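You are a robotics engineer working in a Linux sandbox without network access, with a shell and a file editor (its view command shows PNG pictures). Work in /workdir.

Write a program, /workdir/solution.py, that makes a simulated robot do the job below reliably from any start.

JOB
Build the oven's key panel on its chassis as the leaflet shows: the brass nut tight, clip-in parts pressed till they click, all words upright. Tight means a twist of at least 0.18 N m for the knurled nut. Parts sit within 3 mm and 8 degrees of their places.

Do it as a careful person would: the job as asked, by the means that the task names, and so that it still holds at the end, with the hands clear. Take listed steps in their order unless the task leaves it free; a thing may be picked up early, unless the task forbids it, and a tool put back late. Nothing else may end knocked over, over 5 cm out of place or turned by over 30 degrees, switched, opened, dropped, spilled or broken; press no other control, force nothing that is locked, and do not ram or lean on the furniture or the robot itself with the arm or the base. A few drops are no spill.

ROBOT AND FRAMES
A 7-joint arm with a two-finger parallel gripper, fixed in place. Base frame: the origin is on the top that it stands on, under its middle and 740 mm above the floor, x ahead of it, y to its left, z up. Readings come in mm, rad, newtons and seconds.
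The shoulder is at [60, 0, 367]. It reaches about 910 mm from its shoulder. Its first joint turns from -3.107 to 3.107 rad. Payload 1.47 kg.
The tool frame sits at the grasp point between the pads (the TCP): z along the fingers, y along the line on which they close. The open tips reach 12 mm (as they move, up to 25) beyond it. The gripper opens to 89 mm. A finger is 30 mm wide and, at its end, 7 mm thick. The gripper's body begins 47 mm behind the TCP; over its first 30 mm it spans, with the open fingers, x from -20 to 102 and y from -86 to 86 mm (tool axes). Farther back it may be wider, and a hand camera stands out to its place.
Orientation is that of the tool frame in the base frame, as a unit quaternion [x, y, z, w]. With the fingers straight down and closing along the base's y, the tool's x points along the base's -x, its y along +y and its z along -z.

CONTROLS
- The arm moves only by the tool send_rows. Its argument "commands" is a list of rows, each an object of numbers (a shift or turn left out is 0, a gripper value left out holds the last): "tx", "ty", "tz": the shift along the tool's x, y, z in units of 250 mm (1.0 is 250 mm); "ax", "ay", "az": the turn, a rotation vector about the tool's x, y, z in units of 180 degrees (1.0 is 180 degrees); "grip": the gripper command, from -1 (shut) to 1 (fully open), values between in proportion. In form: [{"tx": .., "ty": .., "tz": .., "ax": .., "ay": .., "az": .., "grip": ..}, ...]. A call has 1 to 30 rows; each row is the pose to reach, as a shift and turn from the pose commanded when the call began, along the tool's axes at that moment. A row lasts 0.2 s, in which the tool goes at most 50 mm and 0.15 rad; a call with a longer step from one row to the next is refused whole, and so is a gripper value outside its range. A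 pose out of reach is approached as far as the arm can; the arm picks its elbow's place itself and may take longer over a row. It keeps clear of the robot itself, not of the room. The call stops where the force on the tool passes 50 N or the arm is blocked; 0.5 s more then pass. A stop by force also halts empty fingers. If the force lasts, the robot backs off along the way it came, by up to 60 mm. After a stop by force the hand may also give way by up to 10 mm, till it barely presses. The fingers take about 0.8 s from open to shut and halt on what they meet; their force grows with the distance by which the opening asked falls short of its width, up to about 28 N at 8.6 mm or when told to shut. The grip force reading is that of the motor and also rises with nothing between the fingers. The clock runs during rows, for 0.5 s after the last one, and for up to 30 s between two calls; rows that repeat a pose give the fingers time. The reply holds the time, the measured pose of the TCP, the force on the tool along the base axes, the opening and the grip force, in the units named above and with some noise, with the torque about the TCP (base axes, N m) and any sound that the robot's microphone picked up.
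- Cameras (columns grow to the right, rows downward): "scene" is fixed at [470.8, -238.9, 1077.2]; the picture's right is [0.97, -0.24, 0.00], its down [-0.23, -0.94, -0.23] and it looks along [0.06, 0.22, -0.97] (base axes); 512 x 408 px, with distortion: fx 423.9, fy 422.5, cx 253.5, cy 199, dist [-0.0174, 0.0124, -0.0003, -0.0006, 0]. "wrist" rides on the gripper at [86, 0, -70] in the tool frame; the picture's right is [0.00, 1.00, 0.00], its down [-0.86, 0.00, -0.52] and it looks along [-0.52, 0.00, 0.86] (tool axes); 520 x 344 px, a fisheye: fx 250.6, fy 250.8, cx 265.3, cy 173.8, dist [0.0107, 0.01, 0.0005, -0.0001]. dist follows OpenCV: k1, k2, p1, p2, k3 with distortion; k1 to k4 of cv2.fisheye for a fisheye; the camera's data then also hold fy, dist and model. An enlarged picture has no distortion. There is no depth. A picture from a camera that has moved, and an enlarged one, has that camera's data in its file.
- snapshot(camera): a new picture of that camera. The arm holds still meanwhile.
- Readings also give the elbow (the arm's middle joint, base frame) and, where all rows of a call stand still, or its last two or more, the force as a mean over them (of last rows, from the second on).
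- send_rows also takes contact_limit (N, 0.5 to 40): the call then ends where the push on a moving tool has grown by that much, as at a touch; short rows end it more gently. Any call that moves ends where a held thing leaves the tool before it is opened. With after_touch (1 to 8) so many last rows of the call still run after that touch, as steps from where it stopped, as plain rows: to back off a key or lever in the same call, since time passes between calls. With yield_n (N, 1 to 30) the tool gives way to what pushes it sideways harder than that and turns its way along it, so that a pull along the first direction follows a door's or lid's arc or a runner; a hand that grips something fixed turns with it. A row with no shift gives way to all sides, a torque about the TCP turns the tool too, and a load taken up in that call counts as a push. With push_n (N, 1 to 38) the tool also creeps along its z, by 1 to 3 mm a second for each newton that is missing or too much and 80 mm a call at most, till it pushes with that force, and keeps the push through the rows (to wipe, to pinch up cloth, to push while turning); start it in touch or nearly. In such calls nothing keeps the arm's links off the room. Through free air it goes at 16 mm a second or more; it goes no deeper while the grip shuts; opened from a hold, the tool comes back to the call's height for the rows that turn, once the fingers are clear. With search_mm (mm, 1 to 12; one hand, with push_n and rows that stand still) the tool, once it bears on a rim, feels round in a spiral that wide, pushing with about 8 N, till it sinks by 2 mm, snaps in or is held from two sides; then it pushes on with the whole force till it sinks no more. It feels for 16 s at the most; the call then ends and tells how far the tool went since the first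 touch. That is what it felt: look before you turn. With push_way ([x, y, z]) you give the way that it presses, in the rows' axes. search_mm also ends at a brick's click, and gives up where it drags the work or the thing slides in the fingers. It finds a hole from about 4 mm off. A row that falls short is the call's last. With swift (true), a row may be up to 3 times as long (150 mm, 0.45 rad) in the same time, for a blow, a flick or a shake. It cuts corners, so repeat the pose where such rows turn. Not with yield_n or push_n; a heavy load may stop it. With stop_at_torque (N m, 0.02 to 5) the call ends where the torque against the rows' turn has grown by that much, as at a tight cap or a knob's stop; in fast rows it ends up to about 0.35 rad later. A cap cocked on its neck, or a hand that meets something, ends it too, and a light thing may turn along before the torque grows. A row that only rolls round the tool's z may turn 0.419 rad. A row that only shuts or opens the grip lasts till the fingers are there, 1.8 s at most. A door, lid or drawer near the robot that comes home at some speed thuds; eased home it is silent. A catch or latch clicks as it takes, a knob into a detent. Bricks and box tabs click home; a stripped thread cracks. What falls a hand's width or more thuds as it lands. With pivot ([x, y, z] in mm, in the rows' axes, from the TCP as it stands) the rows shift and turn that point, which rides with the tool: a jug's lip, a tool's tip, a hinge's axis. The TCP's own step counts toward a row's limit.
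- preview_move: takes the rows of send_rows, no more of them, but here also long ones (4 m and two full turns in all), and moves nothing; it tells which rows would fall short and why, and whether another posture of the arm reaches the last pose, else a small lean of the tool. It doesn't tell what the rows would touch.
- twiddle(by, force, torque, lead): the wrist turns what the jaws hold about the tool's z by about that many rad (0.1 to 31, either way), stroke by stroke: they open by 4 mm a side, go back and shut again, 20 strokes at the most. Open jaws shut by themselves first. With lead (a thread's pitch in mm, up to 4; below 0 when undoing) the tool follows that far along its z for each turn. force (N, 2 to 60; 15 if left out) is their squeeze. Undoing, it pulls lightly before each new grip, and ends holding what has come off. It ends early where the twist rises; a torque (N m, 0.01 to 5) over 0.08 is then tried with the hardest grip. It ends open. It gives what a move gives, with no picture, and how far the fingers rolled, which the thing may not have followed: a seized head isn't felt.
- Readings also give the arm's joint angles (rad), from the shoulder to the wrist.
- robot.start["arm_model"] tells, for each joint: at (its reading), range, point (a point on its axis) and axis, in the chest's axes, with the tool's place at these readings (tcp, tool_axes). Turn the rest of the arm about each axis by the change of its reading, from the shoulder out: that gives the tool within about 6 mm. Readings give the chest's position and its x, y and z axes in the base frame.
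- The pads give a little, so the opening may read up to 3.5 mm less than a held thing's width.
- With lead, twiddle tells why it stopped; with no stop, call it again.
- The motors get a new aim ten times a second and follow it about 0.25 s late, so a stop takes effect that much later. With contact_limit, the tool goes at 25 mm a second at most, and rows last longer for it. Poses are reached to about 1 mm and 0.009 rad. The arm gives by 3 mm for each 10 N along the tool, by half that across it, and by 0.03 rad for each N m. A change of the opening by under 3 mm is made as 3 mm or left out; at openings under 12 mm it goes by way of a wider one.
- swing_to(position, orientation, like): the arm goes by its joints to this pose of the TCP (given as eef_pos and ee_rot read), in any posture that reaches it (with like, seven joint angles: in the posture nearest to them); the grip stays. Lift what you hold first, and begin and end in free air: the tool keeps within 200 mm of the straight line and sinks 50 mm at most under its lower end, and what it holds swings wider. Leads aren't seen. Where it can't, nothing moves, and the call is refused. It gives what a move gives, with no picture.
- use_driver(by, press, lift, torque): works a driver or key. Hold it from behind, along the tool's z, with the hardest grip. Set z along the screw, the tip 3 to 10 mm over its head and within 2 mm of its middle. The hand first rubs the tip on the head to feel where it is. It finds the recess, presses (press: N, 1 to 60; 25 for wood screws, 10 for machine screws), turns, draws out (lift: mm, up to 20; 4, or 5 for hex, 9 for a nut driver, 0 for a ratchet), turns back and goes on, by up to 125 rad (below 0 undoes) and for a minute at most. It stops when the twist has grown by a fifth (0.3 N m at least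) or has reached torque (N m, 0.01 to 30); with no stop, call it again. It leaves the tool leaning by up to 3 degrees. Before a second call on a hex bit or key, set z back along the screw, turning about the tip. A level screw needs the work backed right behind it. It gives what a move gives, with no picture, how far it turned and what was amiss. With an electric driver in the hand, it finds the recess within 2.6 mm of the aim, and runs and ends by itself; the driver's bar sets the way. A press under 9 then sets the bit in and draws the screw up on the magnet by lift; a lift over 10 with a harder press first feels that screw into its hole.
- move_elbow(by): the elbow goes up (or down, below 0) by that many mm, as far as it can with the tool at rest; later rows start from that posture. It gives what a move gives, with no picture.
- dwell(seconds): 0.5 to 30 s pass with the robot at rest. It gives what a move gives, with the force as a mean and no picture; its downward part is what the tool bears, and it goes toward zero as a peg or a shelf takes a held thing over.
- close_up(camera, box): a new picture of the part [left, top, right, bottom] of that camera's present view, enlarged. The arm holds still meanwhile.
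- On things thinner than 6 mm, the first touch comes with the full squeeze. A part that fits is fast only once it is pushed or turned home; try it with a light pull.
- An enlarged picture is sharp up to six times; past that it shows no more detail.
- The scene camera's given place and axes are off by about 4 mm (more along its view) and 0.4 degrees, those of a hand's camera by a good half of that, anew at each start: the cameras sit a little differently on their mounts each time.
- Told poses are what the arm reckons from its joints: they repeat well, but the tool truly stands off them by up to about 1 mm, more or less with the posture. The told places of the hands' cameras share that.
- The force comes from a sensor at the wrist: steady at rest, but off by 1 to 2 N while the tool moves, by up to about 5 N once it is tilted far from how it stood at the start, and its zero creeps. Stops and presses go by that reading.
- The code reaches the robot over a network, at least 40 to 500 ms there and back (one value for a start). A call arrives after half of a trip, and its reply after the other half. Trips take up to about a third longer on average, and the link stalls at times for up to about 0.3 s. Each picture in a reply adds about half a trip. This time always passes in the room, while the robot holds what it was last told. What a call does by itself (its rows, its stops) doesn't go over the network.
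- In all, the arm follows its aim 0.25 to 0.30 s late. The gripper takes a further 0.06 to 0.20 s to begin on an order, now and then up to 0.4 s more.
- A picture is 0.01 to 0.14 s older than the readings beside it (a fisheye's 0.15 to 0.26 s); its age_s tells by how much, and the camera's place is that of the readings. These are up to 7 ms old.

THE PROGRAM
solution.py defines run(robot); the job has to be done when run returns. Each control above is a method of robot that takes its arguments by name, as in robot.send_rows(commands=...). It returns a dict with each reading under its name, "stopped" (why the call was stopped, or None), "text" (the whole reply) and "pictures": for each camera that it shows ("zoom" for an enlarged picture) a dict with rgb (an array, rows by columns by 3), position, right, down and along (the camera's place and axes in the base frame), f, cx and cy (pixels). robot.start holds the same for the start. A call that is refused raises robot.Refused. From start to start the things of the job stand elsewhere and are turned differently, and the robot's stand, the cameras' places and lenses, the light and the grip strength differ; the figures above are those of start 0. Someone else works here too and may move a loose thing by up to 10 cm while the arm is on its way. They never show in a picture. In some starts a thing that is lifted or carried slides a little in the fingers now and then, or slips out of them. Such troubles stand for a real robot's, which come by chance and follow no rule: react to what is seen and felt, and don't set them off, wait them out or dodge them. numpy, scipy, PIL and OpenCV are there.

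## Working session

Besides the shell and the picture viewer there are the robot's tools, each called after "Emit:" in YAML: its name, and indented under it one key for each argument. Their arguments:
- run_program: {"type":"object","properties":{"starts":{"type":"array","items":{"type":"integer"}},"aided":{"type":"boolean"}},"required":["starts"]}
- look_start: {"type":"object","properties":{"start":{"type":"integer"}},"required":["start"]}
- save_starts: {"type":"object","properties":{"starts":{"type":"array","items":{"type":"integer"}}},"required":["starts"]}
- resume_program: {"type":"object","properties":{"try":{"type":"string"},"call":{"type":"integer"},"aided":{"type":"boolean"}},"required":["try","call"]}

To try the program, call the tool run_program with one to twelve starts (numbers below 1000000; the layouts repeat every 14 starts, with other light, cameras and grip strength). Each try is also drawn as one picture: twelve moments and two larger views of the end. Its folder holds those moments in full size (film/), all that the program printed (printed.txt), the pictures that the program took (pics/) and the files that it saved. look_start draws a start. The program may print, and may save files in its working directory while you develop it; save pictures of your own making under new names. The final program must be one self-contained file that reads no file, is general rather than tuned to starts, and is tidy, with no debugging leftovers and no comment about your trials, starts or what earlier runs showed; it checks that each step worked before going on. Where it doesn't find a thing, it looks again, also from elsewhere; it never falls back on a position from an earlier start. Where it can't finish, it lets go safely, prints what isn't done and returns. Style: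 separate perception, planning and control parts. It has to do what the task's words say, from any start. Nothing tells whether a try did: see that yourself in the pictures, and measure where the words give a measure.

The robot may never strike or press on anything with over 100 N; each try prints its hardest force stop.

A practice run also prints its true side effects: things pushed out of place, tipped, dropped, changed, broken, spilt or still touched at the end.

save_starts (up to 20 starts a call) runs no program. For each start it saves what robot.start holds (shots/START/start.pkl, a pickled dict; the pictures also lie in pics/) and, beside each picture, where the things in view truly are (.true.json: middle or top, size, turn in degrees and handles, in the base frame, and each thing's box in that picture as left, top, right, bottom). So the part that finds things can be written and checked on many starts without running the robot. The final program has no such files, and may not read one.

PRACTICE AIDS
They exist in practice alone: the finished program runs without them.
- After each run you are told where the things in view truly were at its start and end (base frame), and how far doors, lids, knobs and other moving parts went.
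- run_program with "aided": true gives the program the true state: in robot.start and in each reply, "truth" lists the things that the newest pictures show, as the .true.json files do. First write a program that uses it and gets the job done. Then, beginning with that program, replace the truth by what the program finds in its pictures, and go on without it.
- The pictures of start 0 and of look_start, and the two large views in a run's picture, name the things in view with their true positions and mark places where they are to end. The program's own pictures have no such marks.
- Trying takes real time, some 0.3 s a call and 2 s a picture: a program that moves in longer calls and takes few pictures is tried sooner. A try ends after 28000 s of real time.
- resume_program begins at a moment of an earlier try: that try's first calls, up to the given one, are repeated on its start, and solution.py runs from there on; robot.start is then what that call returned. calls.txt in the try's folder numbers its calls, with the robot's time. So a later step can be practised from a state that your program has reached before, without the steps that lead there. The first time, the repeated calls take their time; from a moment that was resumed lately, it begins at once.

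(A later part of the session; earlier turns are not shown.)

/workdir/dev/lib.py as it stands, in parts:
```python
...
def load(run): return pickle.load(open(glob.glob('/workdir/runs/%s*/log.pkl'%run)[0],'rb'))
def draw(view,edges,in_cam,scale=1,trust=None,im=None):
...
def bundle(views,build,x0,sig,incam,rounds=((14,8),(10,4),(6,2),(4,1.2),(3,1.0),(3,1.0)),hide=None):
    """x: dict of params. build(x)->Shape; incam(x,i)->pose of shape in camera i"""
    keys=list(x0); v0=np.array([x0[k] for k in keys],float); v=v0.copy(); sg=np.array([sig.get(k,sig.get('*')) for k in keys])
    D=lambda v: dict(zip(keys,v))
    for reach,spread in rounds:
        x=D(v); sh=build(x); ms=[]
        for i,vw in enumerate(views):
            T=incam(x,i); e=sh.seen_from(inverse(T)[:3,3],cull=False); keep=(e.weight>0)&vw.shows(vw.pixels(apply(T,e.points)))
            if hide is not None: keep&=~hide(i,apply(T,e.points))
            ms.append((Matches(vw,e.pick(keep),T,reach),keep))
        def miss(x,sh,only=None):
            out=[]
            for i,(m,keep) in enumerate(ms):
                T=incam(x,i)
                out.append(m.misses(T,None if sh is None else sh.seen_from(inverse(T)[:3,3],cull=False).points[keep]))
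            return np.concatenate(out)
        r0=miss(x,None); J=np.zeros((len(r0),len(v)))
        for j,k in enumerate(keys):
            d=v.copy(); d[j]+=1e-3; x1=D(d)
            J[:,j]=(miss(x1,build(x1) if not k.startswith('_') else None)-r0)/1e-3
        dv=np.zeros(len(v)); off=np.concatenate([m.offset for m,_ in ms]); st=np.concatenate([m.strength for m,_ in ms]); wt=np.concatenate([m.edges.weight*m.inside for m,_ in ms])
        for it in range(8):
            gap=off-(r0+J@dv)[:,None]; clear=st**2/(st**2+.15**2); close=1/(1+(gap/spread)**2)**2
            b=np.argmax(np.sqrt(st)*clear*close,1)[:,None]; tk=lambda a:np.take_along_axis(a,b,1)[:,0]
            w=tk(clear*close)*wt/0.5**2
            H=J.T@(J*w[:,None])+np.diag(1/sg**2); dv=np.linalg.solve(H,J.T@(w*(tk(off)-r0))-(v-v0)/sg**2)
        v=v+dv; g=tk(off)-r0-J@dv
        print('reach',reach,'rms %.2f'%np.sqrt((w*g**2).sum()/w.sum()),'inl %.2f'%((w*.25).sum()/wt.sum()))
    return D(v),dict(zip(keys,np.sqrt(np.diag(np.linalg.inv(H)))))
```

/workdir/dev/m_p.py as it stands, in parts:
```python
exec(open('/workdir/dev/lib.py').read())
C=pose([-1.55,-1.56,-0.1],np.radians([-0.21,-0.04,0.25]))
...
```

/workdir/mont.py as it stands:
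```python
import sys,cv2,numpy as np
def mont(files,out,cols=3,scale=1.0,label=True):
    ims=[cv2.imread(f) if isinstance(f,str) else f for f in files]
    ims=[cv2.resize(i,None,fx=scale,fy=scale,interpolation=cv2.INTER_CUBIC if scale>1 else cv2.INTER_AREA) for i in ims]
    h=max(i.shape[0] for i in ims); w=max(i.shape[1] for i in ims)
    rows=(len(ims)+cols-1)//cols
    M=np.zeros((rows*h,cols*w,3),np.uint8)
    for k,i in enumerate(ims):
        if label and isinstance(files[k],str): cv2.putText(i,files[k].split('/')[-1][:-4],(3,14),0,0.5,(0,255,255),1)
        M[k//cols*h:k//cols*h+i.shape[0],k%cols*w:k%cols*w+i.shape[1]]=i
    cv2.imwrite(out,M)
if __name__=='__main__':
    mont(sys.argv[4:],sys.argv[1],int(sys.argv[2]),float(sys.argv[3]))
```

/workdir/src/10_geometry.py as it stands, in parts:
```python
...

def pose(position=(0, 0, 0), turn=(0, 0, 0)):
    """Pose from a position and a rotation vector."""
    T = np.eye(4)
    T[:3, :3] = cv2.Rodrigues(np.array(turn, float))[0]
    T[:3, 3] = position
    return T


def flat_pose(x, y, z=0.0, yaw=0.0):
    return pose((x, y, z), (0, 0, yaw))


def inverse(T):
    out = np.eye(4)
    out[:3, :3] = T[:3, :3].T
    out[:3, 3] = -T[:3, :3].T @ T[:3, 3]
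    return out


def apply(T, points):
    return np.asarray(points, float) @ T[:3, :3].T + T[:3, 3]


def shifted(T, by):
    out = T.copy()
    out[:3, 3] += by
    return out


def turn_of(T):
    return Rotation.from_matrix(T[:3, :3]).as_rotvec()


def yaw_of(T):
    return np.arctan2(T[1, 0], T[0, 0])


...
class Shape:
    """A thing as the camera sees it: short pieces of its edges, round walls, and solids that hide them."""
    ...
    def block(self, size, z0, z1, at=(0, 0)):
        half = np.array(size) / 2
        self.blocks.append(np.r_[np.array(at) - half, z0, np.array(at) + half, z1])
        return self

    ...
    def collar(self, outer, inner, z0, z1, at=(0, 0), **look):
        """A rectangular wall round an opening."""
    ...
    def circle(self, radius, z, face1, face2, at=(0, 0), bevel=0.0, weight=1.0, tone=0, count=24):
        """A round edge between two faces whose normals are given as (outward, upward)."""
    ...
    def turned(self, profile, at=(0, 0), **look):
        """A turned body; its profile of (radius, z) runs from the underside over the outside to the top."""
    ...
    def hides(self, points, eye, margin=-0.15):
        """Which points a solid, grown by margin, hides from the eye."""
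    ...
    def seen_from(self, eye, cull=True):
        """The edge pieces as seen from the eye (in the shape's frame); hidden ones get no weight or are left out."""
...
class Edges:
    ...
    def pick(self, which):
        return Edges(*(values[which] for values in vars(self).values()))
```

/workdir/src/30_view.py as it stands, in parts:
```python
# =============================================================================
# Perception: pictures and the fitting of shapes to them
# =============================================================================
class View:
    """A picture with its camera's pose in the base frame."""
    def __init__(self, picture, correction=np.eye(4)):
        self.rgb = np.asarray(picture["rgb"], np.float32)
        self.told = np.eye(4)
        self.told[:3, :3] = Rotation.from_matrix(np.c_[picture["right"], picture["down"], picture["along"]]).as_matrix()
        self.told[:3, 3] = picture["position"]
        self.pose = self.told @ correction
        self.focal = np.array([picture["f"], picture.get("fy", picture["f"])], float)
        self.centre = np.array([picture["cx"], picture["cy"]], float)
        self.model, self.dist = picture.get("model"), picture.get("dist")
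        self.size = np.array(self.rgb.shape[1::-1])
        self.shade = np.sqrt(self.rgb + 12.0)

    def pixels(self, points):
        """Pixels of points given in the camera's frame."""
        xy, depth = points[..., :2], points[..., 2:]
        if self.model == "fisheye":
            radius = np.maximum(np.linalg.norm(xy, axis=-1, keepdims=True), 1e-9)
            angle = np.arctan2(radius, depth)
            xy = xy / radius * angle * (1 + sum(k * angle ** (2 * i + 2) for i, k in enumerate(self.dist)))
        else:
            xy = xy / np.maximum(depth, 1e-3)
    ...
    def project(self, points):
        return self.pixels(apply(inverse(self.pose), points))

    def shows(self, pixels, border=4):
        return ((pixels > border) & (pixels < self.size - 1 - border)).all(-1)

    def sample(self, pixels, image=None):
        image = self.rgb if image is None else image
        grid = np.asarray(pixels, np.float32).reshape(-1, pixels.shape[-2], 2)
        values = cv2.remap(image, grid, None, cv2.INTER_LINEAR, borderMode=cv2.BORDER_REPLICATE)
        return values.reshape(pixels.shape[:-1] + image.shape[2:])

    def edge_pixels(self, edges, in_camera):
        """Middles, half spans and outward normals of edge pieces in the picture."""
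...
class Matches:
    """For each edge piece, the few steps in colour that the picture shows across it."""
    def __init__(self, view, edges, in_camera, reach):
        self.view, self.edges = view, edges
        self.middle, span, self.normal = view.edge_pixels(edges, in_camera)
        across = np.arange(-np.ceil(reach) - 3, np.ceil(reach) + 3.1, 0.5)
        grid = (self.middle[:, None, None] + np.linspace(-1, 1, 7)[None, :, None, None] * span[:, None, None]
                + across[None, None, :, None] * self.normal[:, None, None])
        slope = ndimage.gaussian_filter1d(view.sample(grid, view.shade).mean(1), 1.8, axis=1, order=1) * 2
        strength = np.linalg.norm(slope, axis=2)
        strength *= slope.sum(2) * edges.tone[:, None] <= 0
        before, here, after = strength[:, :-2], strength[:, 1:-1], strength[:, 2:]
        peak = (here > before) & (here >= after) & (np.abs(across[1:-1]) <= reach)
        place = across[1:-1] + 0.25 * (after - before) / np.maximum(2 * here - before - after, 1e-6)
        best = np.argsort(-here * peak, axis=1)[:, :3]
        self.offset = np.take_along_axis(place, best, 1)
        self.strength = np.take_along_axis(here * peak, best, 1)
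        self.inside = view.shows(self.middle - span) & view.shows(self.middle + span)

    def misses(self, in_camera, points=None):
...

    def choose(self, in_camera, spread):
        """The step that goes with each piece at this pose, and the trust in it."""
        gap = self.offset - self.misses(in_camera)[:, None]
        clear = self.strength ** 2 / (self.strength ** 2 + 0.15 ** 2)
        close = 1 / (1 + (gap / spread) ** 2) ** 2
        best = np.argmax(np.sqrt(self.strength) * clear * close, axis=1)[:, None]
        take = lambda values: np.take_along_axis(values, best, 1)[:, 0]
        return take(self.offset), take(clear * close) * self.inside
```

View /workdir/v/a.png

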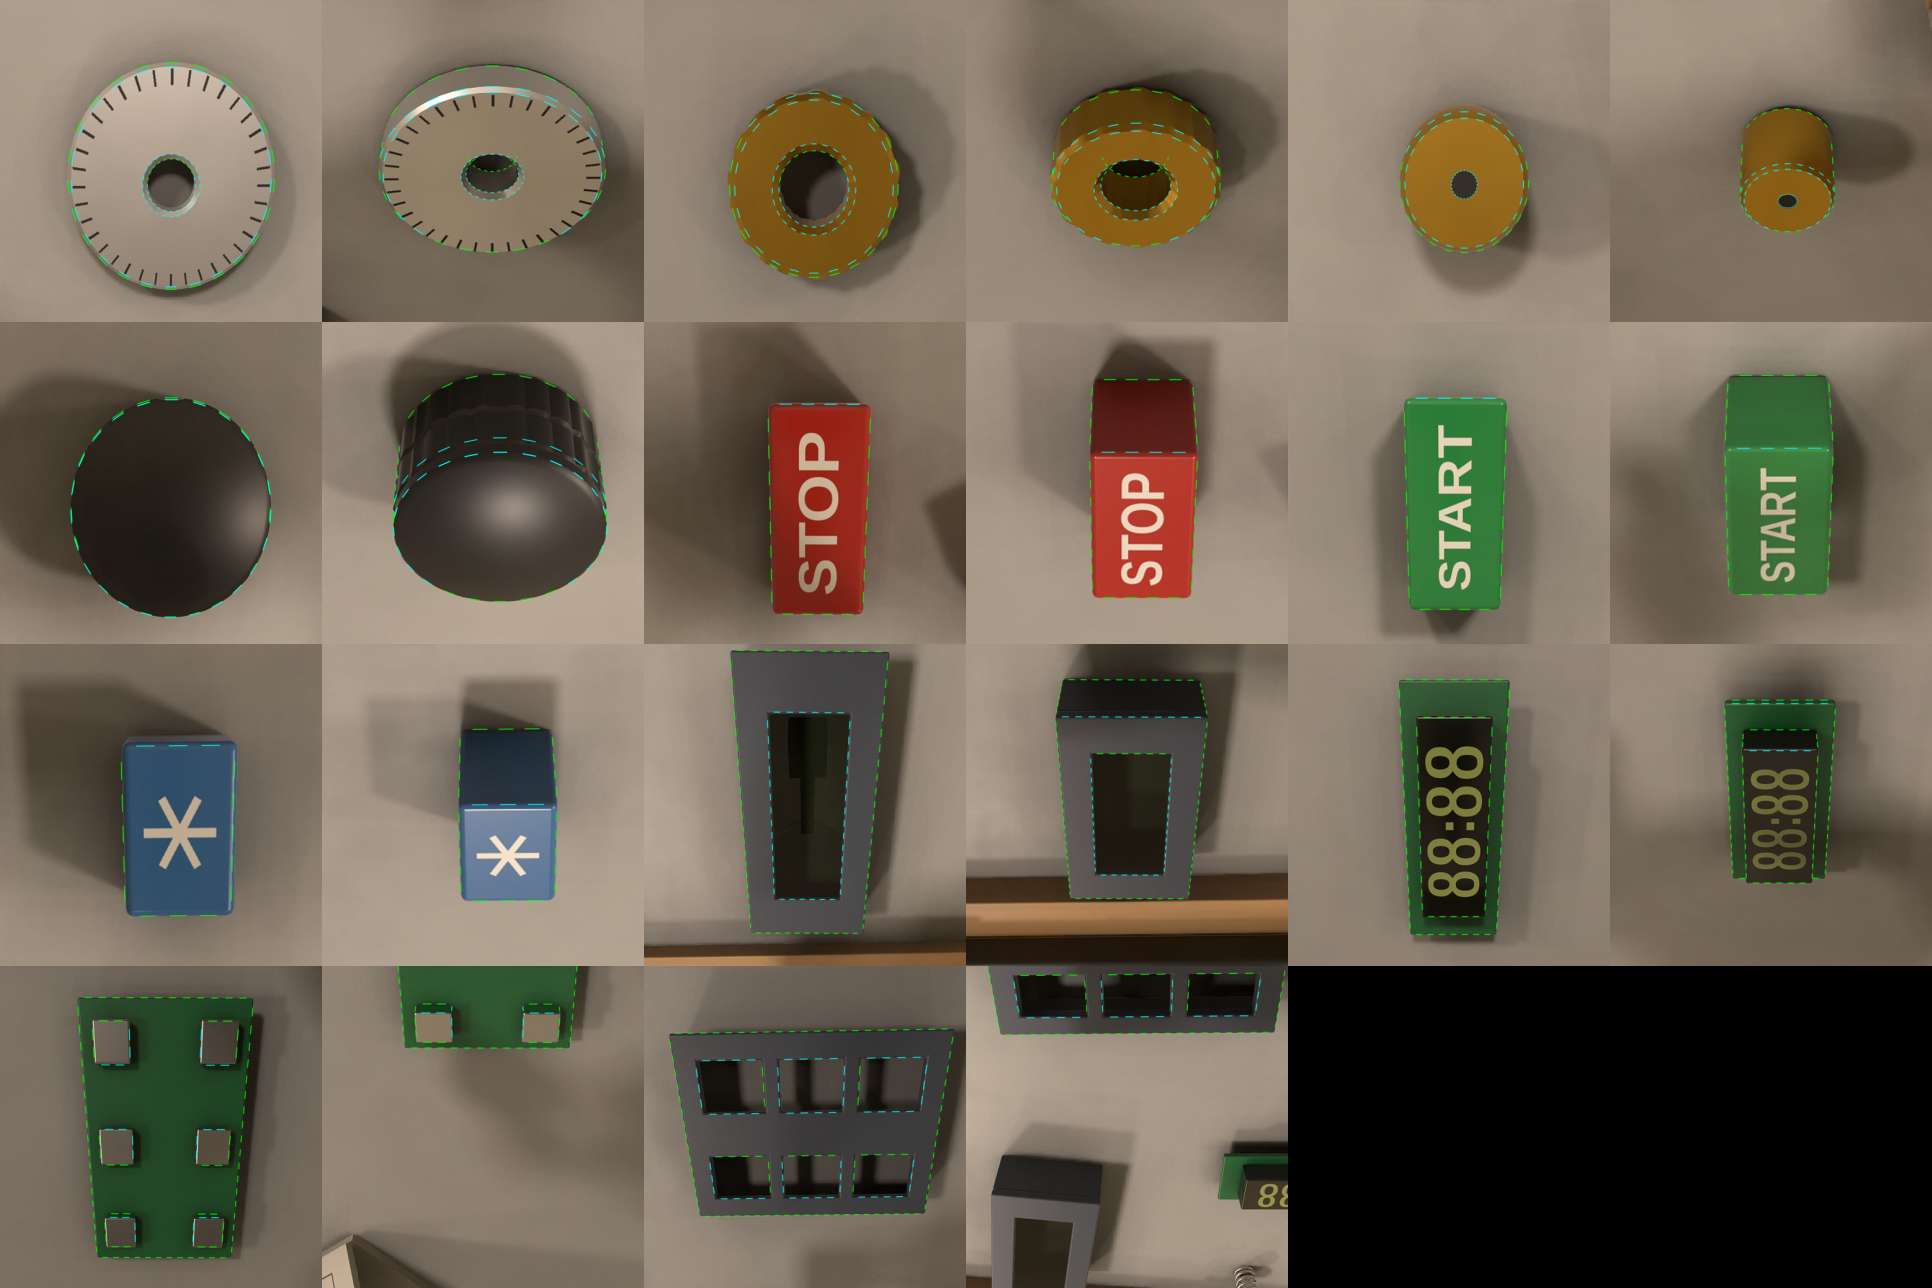

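```bash
cd /workdir && python3 - <<'E'
exec(open('dev/lib.py').read())
import json
ims=[]
for n in [0,1,2,3,4,5,6,7,8,9,11,12,13]:
    s=pickle.load(open('shots/%d/start.pkl'%n,'rb')); p=s['pictures']['scene']; v=View(p)
    xs,ys=np.meshgrid(np.arange(-50,1000,1/.45),np.arange(520,-380,-1/.45))
    im=v.sample(v.project(np.stack([xs,ys,0*xs],-1)))[:,:,::-1].astype('u1').copy()
    cv2.putText(im,'%d cam %s'%(n,np.round(p['position'])),(3,16),0,.5,(0,255,255),1)
    cv2.circle(im,(int(110*.45),int(520*.45)),int(718*.45),(255,255,0),1)
    ims.append(im)
mont(ims,'v/a.png',4,1)
print(s.keys(), s['arm_model'])
print({k:v for k,v in p.items() if k!='rgb'})
print(json.load(open(glob.glob('shots/3/pics/*scene.true.json')[0])))
E
```

```text
dict_keys(['stopped', 'text', 'time', 'eef_pos', 'ee_rot', 'wrist_force', 'ft_torque', 'opening', 'grasp_force', 'joint angles', 'elbow', 'chest position', 'chest axes', 'pictures', 'arm_model']) {'at': [1.55422, -0.64891, -1.18386, 2.2623, -0.63478, 1.22958, -2.44206], 'range': [[-3.05433, 3.05433], [-2.02458, 2.05949], [-3.05433, 3.05433], [-0.05236, 3.15905], [-3.05433, 3.05433], [-1.65806, 3.10669], [-3.05433, 3.05433]], 'point': [[60.0, 0.0, 0.0], [60.0, 0.0, 0.0], [57.1, -177.0, 233.5], [105.9, -162.0, 245.5], [399.1, 23.2, 190.5], [399.1, 23.2, 190.5], [457.6, 72.2, 93.6]], 'axis': [[0.0, 0.0, 1.0], [-0.9999, 0.0165, 0.0], [-0.01, -0.6042, 0.7968], [-0.3652, 0.744, 0.5596], [0.7234, 0.6051, -0.3324], [-0.6415, 0.7671, 0.0004], [0.0016, 0.0018, -1.0]], 'slides': [False, False, False, False, False, False, False], 'tcp': [457.8, 72.4, -56.2], 'tool_axes': [[-1.0, 0.003, -0.0016], [0.003, 1.0, 0.0018], [0.0016, 0.0018, -1.0]]}
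{'position': array([1426.4, -170.4,  754.5]), 'right': array([0.23, 0.97, 0.  ]), 'down': array([ 0.61, -0.15, -0.78]), 'along': array([-0.75,  0.18, -0.63]), 'f': 461.3, 'cx': 253.5, 'cy': 199.0, 'fy': 459.8, 'dist': array([-0.02,  0.01, -0.  , -0.  ,  0.  ]), 'model': 'radial', 'age_s': 0.098}
{'time_s': 0.0, 'things': [{'name': 'scale ring', 'centre': [636.0, 56.0, 4.0], 'size': [46.0, 46.0, 8.0], 'yaw': -14.0, 'tilt': 0, 'foot_top_z': [0.0, 8.0], 'box': [239, 257, 261, 278]}, {'name': 'coil spring', 'centre': [330.0, 130.0, 7.0], 'size': [11.0, 11.0, 14.0], 'yaw': -94.0, 'tilt': 0, 'foot_top_z': [0.0, 14.0], 'box': [176, 166, 181, 172]}, {'name': 'coil spring', 'centre': [528.0, 102.0, 7.0], 'size': [11.0, 11.0, 14.0], 'yaw': -89.0, 'tilt': 0, 'foot_top_z': [0.0, 14.0], 'box': [226, 221, 231, 227]}, {'name': 'display board', 'centre': [167.0, -26.0, 8.0], 'size': [66.0, 28.0, 16.0], 'yaw': -180.0, 'tilt': 0, 'foot_top_z': [0.0, 16.0], 'box': [74, 160, 99, 182]}, {'name': 'display cover', 'centre': [157.0, 258.0, 10.0], 'size': [84.0, 44.0, 20.0], 'yaw': -77.0, 'tilt': 0, 'foot_top_z': [0.0, 20.0], 'box': [154, 95, 184, 119]}, {'name': 'switch board', 'centre': [162.0, 120.0, 6.0], 'size': [72.0, 47.0, 12.0], 'yaw': -134.0, 'tilt': 0, 'foot_top_z': [0.0, 12.0], 'box': [116, 127, 146, 143]}, {'name': 'key frame', 'centre': [277.0, 253.0, 9.0], 'size': [88.0, 58.0, 18.0], 'yaw': -63.0, 'tilt': 0, 'foot_top_z': [0.0, 18.0], 'box': [183, 112, 216, 146]}, {'name': 'thaw key cap', 'centre': [352.0, 198.0, 8.0], 'size': [20.0, 14.0, 16.0], 'yaw': 34.0, 'tilt': 0, 'foot_top_z': [0.0, 16.0], 'box': [200, 152, 209, 162]}, {'name': 'power key cap', 'centre': [735.0, 52.0, 8.0], 'size': [20.0, 14.0, 16.0], 'yaw': 42.0, 'tilt': 0, 'foot_top_z': [0.0, 16.0], 'box': [278, 294, 288,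 302]}, {'name': 'timer key cap', 'centre': [605.0, 211.0, 8.0], 'size': [20.0, 14.0, 16.0], 'yaw': -92.0, 'tilt': 0, 'foot_top_z': [0.0, 16.0], 'box': [281, 207, 291, 219]}, {'name': 'minus key cap', 'centre': [681.0, 183.0, 8.0], 'size': [20.0, 14.0, 16.0], 'yaw': 17.0, 'tilt': 0, 'foot_top_z': [0.0, 16.0], 'box': [298, 236, 309, 246]}, {'name': 'plate key cap', 'centre': [438.0, 308.0, 8.0], 'size': [20.0, 14.0, 16.0], 'yaw': -106.0, 'tilt': 0, 'foot_top_z': [0.0, 16.0], 'box': [256, 144, 265, 155]}, {'name': 'plus key cap', 'centre': [747.0, 160.0, 8.0], 'size': [20.0, 14.0, 16.0], 'yaw': 15.0, 'tilt': 0, 'foot_top_z': [0.0, 16.0], 'box': [315, 260, 327, 272]}, {'name': 'round beeper', 'centre': [234.0, -45.0, 7.0], 'size': [14.0, 14.0, 13.0], 'yaw': -156.0, 'tilt': 0, 'foot_top_z': [0.0, 13.0], 'box': [94, 187, 100, 195]}, {'name': 'knurled nut', 'centre': [754.0, 274.0, 5.0], 'size': [26.0, 26.0, 9.0], 'yaw': -170.0, 'tilt': 0, 'foot_top_z': [0.0, 9.0], 'box': [348, 229, 360, 240]}, {'name': 'timer knob', 'centre': [574.0, -55.0, 11.0], 'size': [37.0, 37.0, 21.0], 'yaw': -117.0, 'tilt': 0, 'foot_top_z': [0.0, 21.0], 'box': [183, 275, 202, 294]}]}
```

View /workdir/v/a.png

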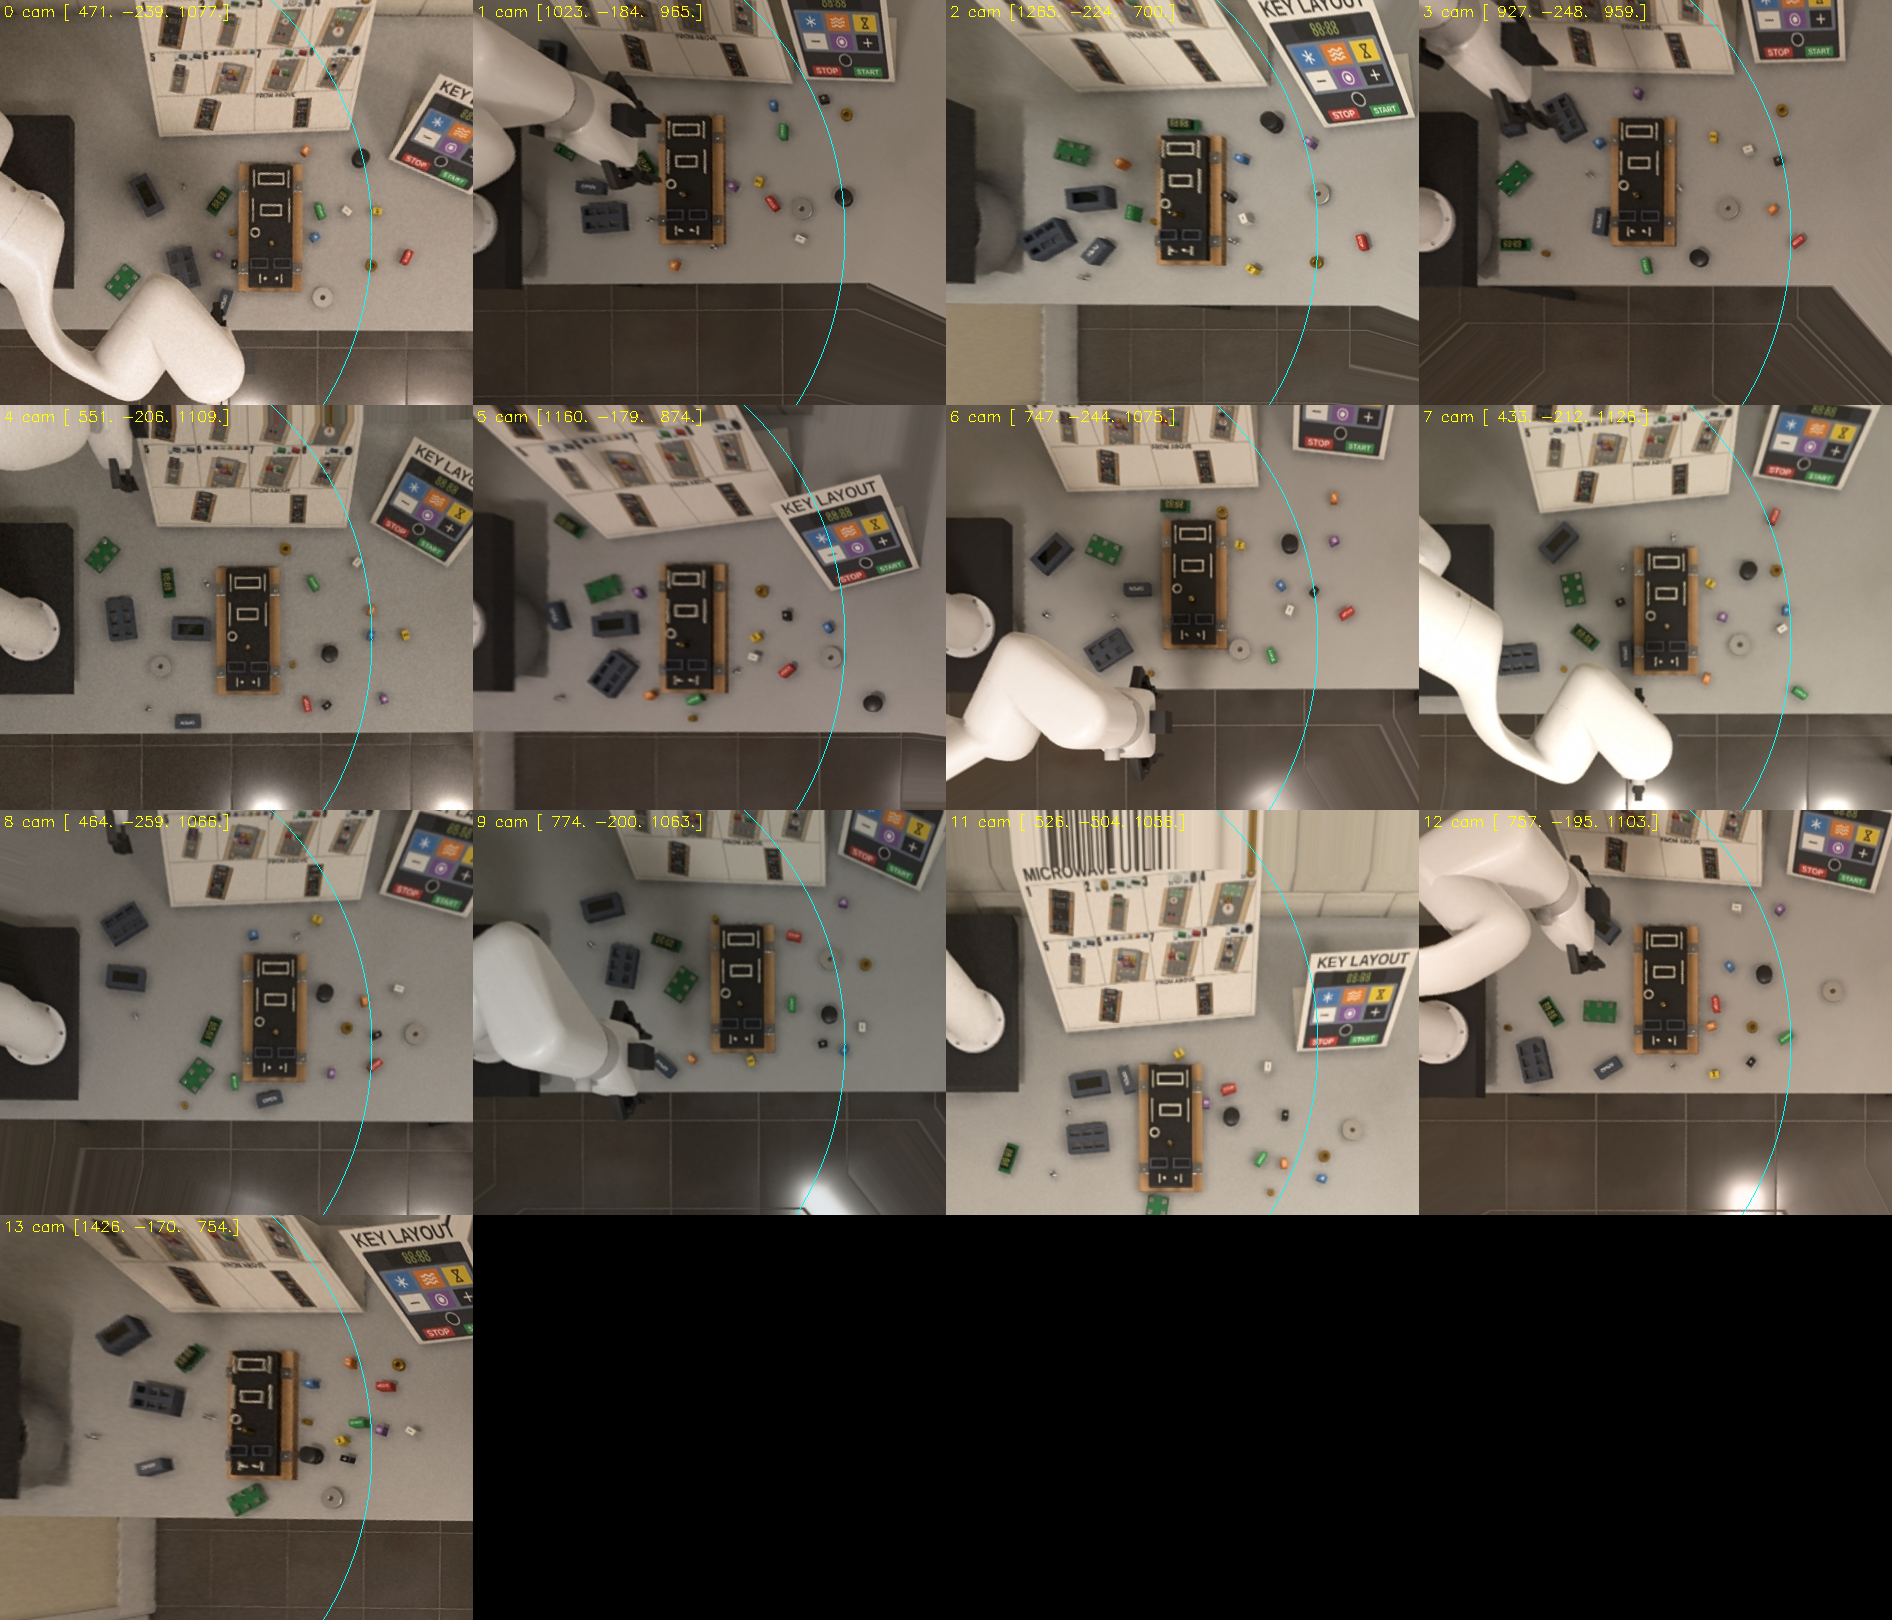

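```bash
cd /workdir && python3 - <<'E'
exec(open('dev/lib.py').read())
L=load('008'); ims=[]
def toolT(e): 
    T=np.eye(4); T[:3,:3]=Rotation.from_quat(e['q']).as_matrix(); T[:3,3]=e['p']; return T
for i,X in ((1,15),(4,15),(19,15),(2,15),(5,15)):
    e=L[i]; v=View(e['pic']); T=toolT(e); s=4
    ys,zs=np.meshgrid(np.arange(-70,70,1/s),np.arange(-60,40,1/s))
    if i in (2,5): X=-15 if apply(inverse(T),v.pose[:3,3])[0]<0 else 15
    print(i,e['o'],apply(inverse(T),v.pose[:3,3]))
    im=v.sample(v.project(apply(T,np.stack([X+0*ys,ys,zs],-1))))[:,:,::-1]
    im=np.clip(255*(im/160)**.6,0,255).astype('u1').copy()
    for y in range(-70,70,10): cv2.line(im,((y+70)*s,0),((y+70)*s,400),(0,200,200) if y else (0,0,255),1)
    for z in range(-60,40,10): cv2.line(im,(0,(z+60)*s),(560,(z+60)*s),(0,200,200) if z else (0,0,255),1)
    ims.append(im)
mont(ims,'v/a.png',3,1)
E
```

```text
1 0.0 [ 86.23  -0.3  -70.97]
4 46.7 [ 86.03  -0.45 -70.61]
19 14.1 [ 85.89  -0.47 -70.92]
2 0.0 [479.11  19.38 565.14]
5 46.7 [481.4   19.17 563.09]
```

View /workdir/v/a.png

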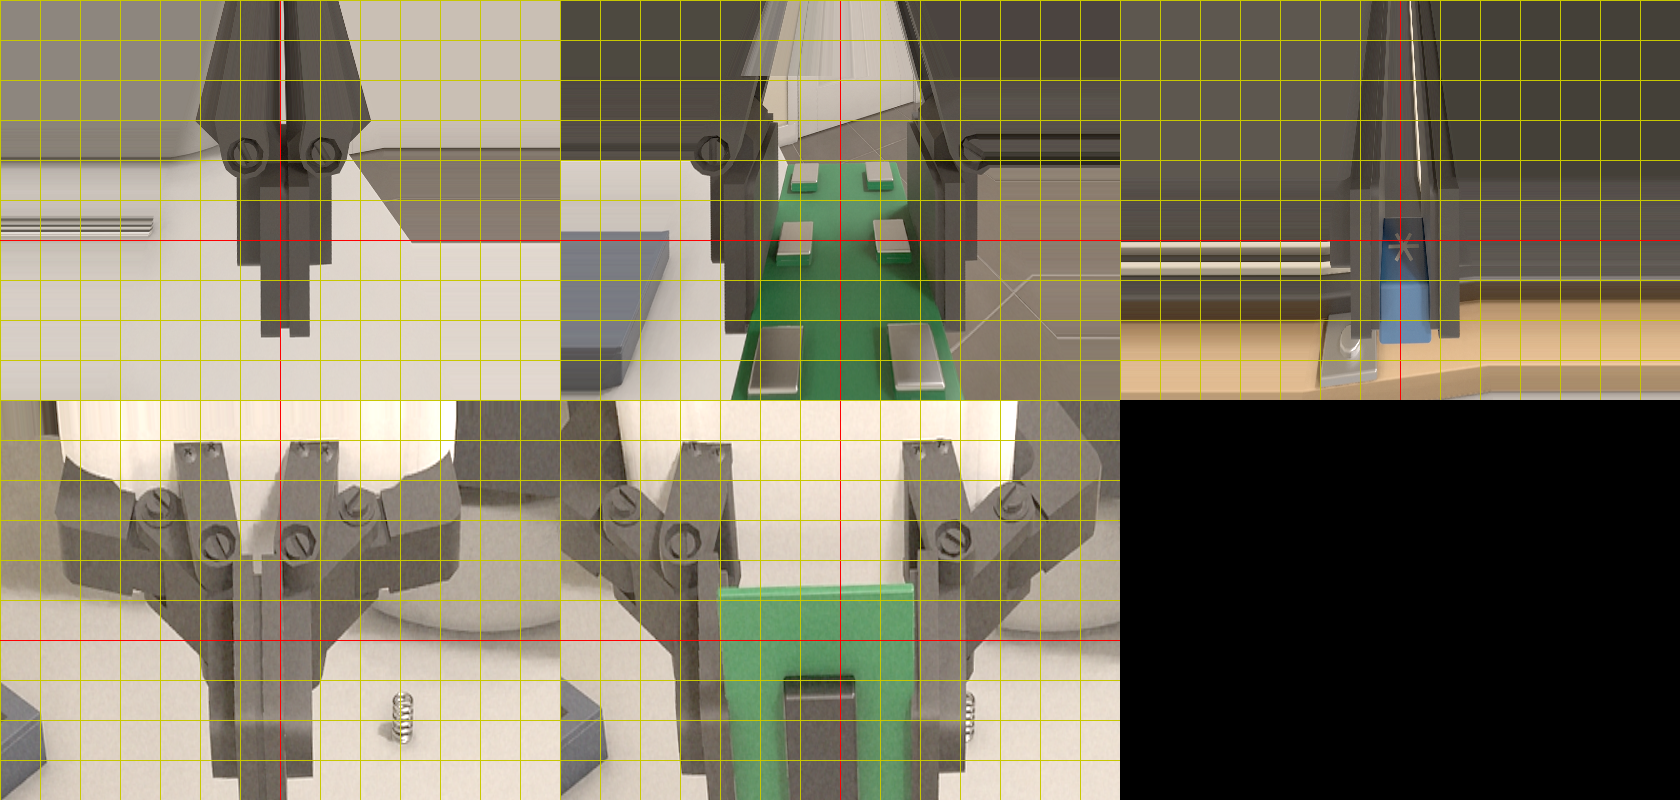

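```bash
cd /workdir
cat > src/20_product.py <<'E'


# =============================================================================
# Product data: the parts, the chassis and the leaflet's steps
# =============================================================================
# A part's frame has its origin in the middle of its underside and x the way its words read.
# The chassis' frame has its origin in the middle of the plate's top and y towards the display.

PLATE_HEIGHT = 24.6
DISPLAY_Y, KEYS_Y, WELLS_Y, OPEN_Y = 101.7, 33.67, -81.34, -114.37
BEEPER_AT, SHAFT_AT = (-34.0, -14.36), (0.0, -40.35)
KEY_PITCH = (26.0, 14.5)
KEY_PLACES = [(i * KEY_PITCH[0], j * KEY_PITCH[1]) for j in (1, -1) for i in (-1, 0, 1)]


@dataclass(eq=False)
class Part:
    name: str
    size: tuple
    shape: Shape
    seat: tuple          # its origin on the chassis when it is home
    entry: float         # how far above home it first meets its guides
    tips: float          # height of the finger tips over its underside while it is fitted
    round: bool = False
    clips: bool = True
    word: str = ""
    turn: float = 0.0    # heading of the hand on the chassis while a round part is fitted


def washer_shape(radius, bore, height, chamfer):
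    shape = Shape().turned([(bore + 1, 0), (radius - chamfer, 0), (radius, chamfer), (radius, height - chamfer),
                            (radius - chamfer, height), (bore + 1, height), (bore, height - 1), (bore, 1), (bore + 1, 0)])
    shape.posts.pop()
    return shape


def peg_shape(radius, height, foot, head, **look):
    return Shape().turned([(0, 0), (radius - foot, 0), (radius, foot), (radius, height - head),
                           (radius - head, height), (0, height)], **look)


def spring_shape():
    shape = Shape().turned([(0, 0), (5.4, 0), (5.4, 13.5), (0, 13.5)], count=16)
    return shape.circle(4.2, 13.5, (0, 1), (-1, 0), count=16)


def key_shape(size):
    return Shape().box(size[:2], 0, size[2], bevel=0.5)


def display_board_shape():
    shape = Shape().box((66, 28), 6.9, 8.5, bevel=0.3)
    return shape.box((49.5, 18.8), 8.5, 16.4, bevel=0.3).box((50, 18), 0, 6.9, bevel=0.3)


def switch_board_shape():
    shape = Shape().box((72, 47), 6.9, 8.5, bevel=0.3).box((40, 18), 0, 6.9, bevel=0.3)
    for at in KEY_PLACES:
        shape.rim((10, 10), 12, 1, at, bevel=0.4, step=5).block((10, 10), 8.5, 12, at)
    return shape


def frame_shape():
    shape = Shape().box((88, 58), 0, 18, bevel=0.5)
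    for at in KEY_PLACES:
        shape.rim((20.8, 14.8), 18, 1, at, inward=True, bevel=0.3, step=5)
    return shape


def cover_shape():
    return Shape().box((84, 44), 0, 20, bevel=0.4).rim((56.5, 24.4), 20, 1, inward=True, weight=2.0)


def chassis_shape():
    shape = Shape().box((95, 264), -11.6, 0, bevel=1.0, step=9, weight=0.3)
    shape.collar((56.7, 24.7), (50.5, 18.5), 0, 4.9, (0, DISPLAY_Y), tone=1, bevel=0.75)
    shape.collar((46.7, 24.7), (40.5, 18.5), 0, 4.9, (0, KEYS_Y), tone=1, bevel=0.75)
    for side in (-1, 1):
        for x, y, length in ((37.2, DISPLAY_Y, 37.2), (39.2, KEYS_Y, 51.2), (23.2, OPEN_Y, 19.3)):
            shape.box((3, length), 0, 4.9, (side * x, y), tone=1, bevel=1.06)
        shape.collar((38.65, 22.65), (32.5, 16.55), 0, 6, (side * 25, WELLS_Y), bevel=0.75)
        shape.turned([(0, 0), (3.05, 0), (3.05, 8.8), (1.85, 10), (0, 10)], (side * 12.5, OPEN_Y), tone=1, count=12)
    shape.turned([(7.22, 0), (9.45, 0), (10.35, 0.9), (10.35, 3.1), (9.45, 4), (8.12, 4), (7.22, 3.1), (7.22, 1.2), (8, 0)],
                 BEEPER_AT, tone=1)
    shape.turned([(0, 0), (5, 0), (5, 17.1), (3.4, 18.7), (3, 18.7), (3, 26.3), (1.8, 27.5), (0, 27.5)], SHAFT_AT,
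                 count=16, weight=0.5)
    return shape


def key_part(name, size, seat, entry, tips, word=""):
    return Part(name, size, key_shape(size), seat, entry, tips, word=word)


def leaflet_steps():
    """The parts in the order in which the leaflet has them fitted."""
    caps = ("blue cap", "orange cap", "yellow cap", "white cap", "purple cap", "black cap")
    return [
        Part("beeper", (14, 14, 13), peg_shape(7, 13.3, 0.8, 0.6).circle(1.4, 13.3, (0, 1), (0, 1), count=8, weight=3),
             (*BEEPER_AT, 0), 4, 5.5, round=True),
        Part("switch board", (72, 47, 12), switch_board_shape(), (0, KEYS_Y, 0), 4.9, 2.5),
        Part("display board", (66, 28, 16), display_board_shape(), (0, DISPLAY_Y, 0), 4.9, 2.5, word="88:88"),
        Part("scale ring", (46, 46, 8), washer_shape(23.1, 5.35, 7.6, 0.85), (*SHAFT_AT, 0), 18.7, 1.8,
             round=True, clips=False, turn=np.radians(-75)),
        *[Part("spring", (11, 11, 14), spring_shape(), (x, OPEN_Y, 0), 10, 6.5, round=True, clips=False)
          for x in (-12.5, 12.5)],
        Part("nut", (25.5, 25.5, 9), washer_shape(12.65, 5.26, 9.2, 0.8), (*SHAFT_AT, 7.6), 11, 2.0, round=True, clips=False),
        Part("key frame", (88, 58, 18), frame_shape(), (0, KEYS_Y, 0), 4.9, 6),
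        Part("display cover", (84, 44, 20), cover_shape(), (0, DISPLAY_Y, 0), 4.9, 9),
        *[key_part(name, (20, 14, 16), (x, KEYS_Y + y, 12), 6, 8) for name, (x, y) in zip(caps, KEY_PLACES)],
        key_part("START key", (32, 16, 17), (25, WELLS_Y, 0), 6, 9.5, "START"),
        key_part("STOP key", (32, 16, 17), (-25, WELLS_Y, 0), 6, 9.5, "STOP"),
        key_part("OPEN key", (56, 26, 18), (0, OPEN_Y, 0), 14, 9, "OPEN"),
        Part("knob", (36, 36, 21), peg_shape(18.1, 21.3, 0.8, 0.1), (*SHAFT_AT, 9), 10, 7, round=True),
    ]
E
cat > src/32_fit.py <<'E'


@dataclass
class Fit:
    pose: np.ndarray
    score: float     # share of the edges in sight that the picture bears out
    seen: float      # share of the edges facing the camera that are in sight


def edges_in_sight(shape, T, view, covers=(), margin=1.0):
    """The edges of a shape at pose T that the view shows, and their share; covers are (shape, pose) pairs."""
    edges = shape.seen_from(apply(inverse(T), view.pose[:3, 3]))
    points = apply(T, edges.points)
    keep = view.shows(view.project(points))
    for cover, place in covers:
        back = inverse(place)
        keep &= ~cover.hides(apply(back, points), apply(back, view.pose[:3, 3]), margin)
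    return edges.pick(keep), edges.weight[keep].sum() / max(edges.weight.sum(), 1e-9)


def solve_edges(sights, place, slack, rounds):
    """Gauss-Newton on values that place(values, index) turns into a shape's pose in each camera.

    sights(values) gives (view, edges) pairs, slack is the prior's deviation for each value, and
    rounds lists (reach, spread) in pixels. Returns the values and the share of edges that agree.
    """
    slack = np.array(slack, float)
    values, score = np.zeros(len(slack)), 0.0
    for reach, spread in rounds:
        found = [(index, Matches(view, edges, place(values, index), reach))
                 for index, (view, edges) in enumerate(sights(values)) if len(edges.points) > 5]
        if not found:
            return values, 0.0
        misses = lambda v: np.concatenate([matches.misses(place(v, index)) for index, matches in found])
        start = misses(values)
        slopes = np.stack([(misses(values + step) - start) * 1e3 for step in np.diag(slack) * 1e-3], 1)
        offset = np.concatenate([matches.offset for _, matches in found])
        strength = np.concatenate([matches.strength for _, matches in found])
        weight = np.concatenate([matches.edges.weight for _, matches in found])
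        clear = strength ** 2 / (strength ** 2 + 0.15 ** 2)
        change, rows = np.zeros(len(slack)), np.arange(len(start))
        for _ in range(6):
            close = 1 / (1 + ((offset - (start + slopes @ change)[:, None]) / spread) ** 2) ** 2
            best = np.argmax(np.sqrt(strength) * clear * close, axis=1)
            trust = weight * (clear * close)[rows, best]
            normal = slopes.T @ (slopes * trust[:, None]) + np.eye(len(slack))
            change = np.linalg.solve(normal, slopes.T @ (trust * (offset[rows, best] - start)) - values / slack)
        values, score = values + change * slack, trust.sum() / weight.sum()
    return values, score


def refine(shape, views, guess, slack, covers=(), rounds=((8, 4), (5, 2), (3, 1.5))):
    """Fit a shape's pose; slack is how far it may shift along and turn about its own axes."""
    at = lambda values: guess @ pose(values[:3], values[3:])
    cameras = [inverse(view.pose) for view in views]
    values, score = solve_edges(lambda v: [(view, edges_in_sight(shape, at(v), view, covers)[0]) for view in views],
                                lambda v, index: cameras[index] @ at(v), slack, rounds)
    return Fit(at(values), score, max(edges_in_sight(shape, at(values), view, covers)[1] for view in views))


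def search(shape, view, guesses, shifts, blur, covers=(), count=1):
    """The best few of the guessed poses, each tried at all the shifts (base frame); blur is in pixels."""
    slope = view.slopes(blur)
    camera, scores = inverse(view.pose), []
    for guess in guesses:
        edges, _ = edges_in_sight(shape, guess, view, covers)
        if len(edges.points) < 6:
            scores.append(np.zeros(len(shifts)))
            continue
        normal = view.edge_pixels(edges, camera @ guess)[2]
        pixels = view.project(apply(guess, edges.points)[None] + shifts[:, None])
        along_x, along_y = (view.sample(pixels, image) for image in slope)
        across = along_x * normal[:, 0, None] + along_y * normal[:, 1, None]
        strength = np.linalg.norm(across, axis=2) * (across.sum(2) * edges.tone <= 0)
        aligned = strength ** 2 / ((along_x ** 2 + along_y ** 2).sum(2) + 1e-9)
        scores.append((strength / (strength + 0.6) * aligned ** 2 * view.shows(pixels)) @ edges.weight / edges.weight.sum())
    scores, best = np.array(scores), []
    for _ in range(count):
        i, j = np.unravel_index(np.argmax(scores), scores.shape)
        best.append(shifted(guesses[i], shifts[j]))
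        near = np.linalg.norm(shifts - shifts[j], axis=1) < 2.5
        scores[max(i - 1, 0):i + 2, near] = -1
    return best


def grid(reach, step, axes=((1, 0, 0), (0, 1, 0))):
    """Shifts that fill a disc in the plane of two axes."""
    line = np.arange(-np.floor(reach / step), np.floor(reach / step) + 1) * step
    flat = np.array(list(itertools.product(line, line)))
    return flat[np.linalg.norm(flat, axis=1) <= reach] @ np.array(axes, float)


def calibrate(shape, views, guess):
    """Where the hand camera truly sits and where the chassis is, from views taken at several headings."""
    slack = [3, 3, 3, 0.006, 0.006, 0.006, 10, 10, 0.3, 0.002, 0.002, 0.05] + [0.2, 0.2, 0.2] * len(views)
    mount = lambda v: pose(v[:3], v[3:6])
    at = lambda v: guess @ pose(v[6:9], v[9:12])
    camera = lambda v, index: shifted(views[index].told @ mount(v), v[12 + 3 * index:15 + 3 * index])

    def sights(values):
        for index, view in enumerate(views):
            view.pose = camera(values, index)
            yield view, edges_in_sight(shape, at(values), view)[0]

    values, score = solve_edges(sights, lambda v, index: inverse(camera(v, index)) @ at(v), slack,
                                ((22, 14), (16, 8), (10, 4), (5, 2), (3, 1.5)))
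    return mount(values), Fit(at(values), score, 1.0)
E
python3 - <<'E'
import re
s=open('/workdir/src/30_view.py').read()
s=s[:s.index("    def choose(self")].rstrip()+"\n"
s=s.replace('''        self.inside = view.shows(self.middle - span) & view.shows(self.middle + span)
''','')
s=s.replace('''        self.shade = np.sqrt(self.rgb + 12.0)
''','''        self.shade = np.sqrt(self.rgb + 12.0)
        self.slope_cache = {}

    def slopes(self, blur):
        """The colour gradient along columns and rows, scaled so that a step of one gives about one."""
        if blur not in self.slope_cache:
            soft = cv2.GaussianBlur(self.shade, (0, 0), blur)
            self.slope_cache[blur] = [cv2.Sobel(soft, cv2.CV_32F, dx, 1 - dx, scale=blur * 2.5 / 8) for dx in (1, 0)]
        return self.slope_cache[blur]
''')
open('/workdir/src/30_view.py','w').write(s)
E
cat > dev/t1.py <<'E'
exec(open('/workdir/dev/lib.py').read())
import time
L=load('006'); print(L[1]['pic']['right'].tolist(),L[1]['pic']['position'].tolist())
ch=chassis_shape()
for idx in ([2,6,10,14],[3,7,11,15],[1,8,10,15],list(range(1,17))):
    V=[View(L[i]['pic']) for i in idx]; t=time.time()
    m,f=calibrate(ch,V,flat_pose(499,12,24.6,0.005))
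    print(m[:3,3],np.degrees(turn_of(m)),f.pose[:3,3],np.degrees(turn_of(f.pose)),f.score,time.time()-t)
# OPEN
L=load('008'); v=View(L[0]['pic'])
build=lambda x: Shape().box((x['l'],x['w']),0,x['h'],bevel=.5,step=4.1)
x=dict(l=56,w=26,h=18,_x=314,_y=-52,_a=14,_z=0)
incam=lambda x,i: inverse(v.pose)@flat_pose(x['_x'],x['_y'],x['_z'],np.radians(x['_a']))
T=search(build(x),v,[flat_pose(314,-52,0,np.radians(a)) for a in range(4,24,2)],grid(12,1),4)[0]
x.update(_x=T[0,3],_y=T[1,3],_a=np.degrees(yaw_of(T)))
x,sd=bundle([v],build,x,{'*':3,'_z':.01},incam,rounds=((25,12),(14,8),(8,3),(4,1.2)))
print(x); cv2.imwrite('v/a.png',draw(v,build(x).seen_from(inverse(incam(x,0))[:3,3]),incam(x,0)))
E
python3 dev/t1.py
```

```text
[0.0006, -1.0, 0.0007] [533.3, 103.3, 170.8]
[-1.68 -1.37 -0.06] [-0.22  0.1  -0.11] [500.07  13.15  24.61] [ 0.02 -0.06  0.3 ] 0.8502860951554182 0.22418951988220215
[-1.46 -1.69 -0.04] [-0.4  -0.    0.12] [499.87  13.69  24.61] [ 0.13 -0.04  0.07] 0.7113820943435287 0.23574447631835938
[-1.51 -1.65 -0.1 ] [-0.26 -0.01  0.16] [499.82  13.27  24.61] [ 0.01 -0.04  0.03] 0.8320154415420872 0.22150778770446777
[-1.44 -1.56 -0.09] [-0.26 -0.05  0.19] [499.89  13.38  24.61] [ 0.03 -0.07 -0.02] 0.8072472131800721 1.034156322479248Traceback (most recent call last):
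  File "/workdir/dev/t1.py", line 16, in <module>
    x,sd=bundle([v],build,x,{'*':3,'_z':.01},incam,rounds=((25,12),(14,8),(8,3),(4,1.2)))
         ~~~~~~^^^^^^^^^^^^^^^^^^^^^^^^^^^^^^^^^^^^^^^^^^^^^^^^^^^^^^^^^^^^^^^^^^^^^^^^^^
  File "<string>", line 36, in bundle
AttributeError: 'Matches' object has no attribute 'inside'
```

```bash
cd /workdir && sed -i 's/m.edges.weight\*m.inside/m.edges.weight/' dev/lib.py && python3 dev/t1.py | tail -2
```

```text
reach 4 rms 0.31 inl 0.82
{'l': np.float64(55.79453568711675), 'w': np.float64(25.719157234222955), 'h': np.float64(17.775639377620664), '_x': np.float64(320.74561369085313), '_y': np.float64(-54.86149495152868), '_a': np.float64(15.502048285497162), '_z': np.float64(-4.3922541045161247e-07)}
```

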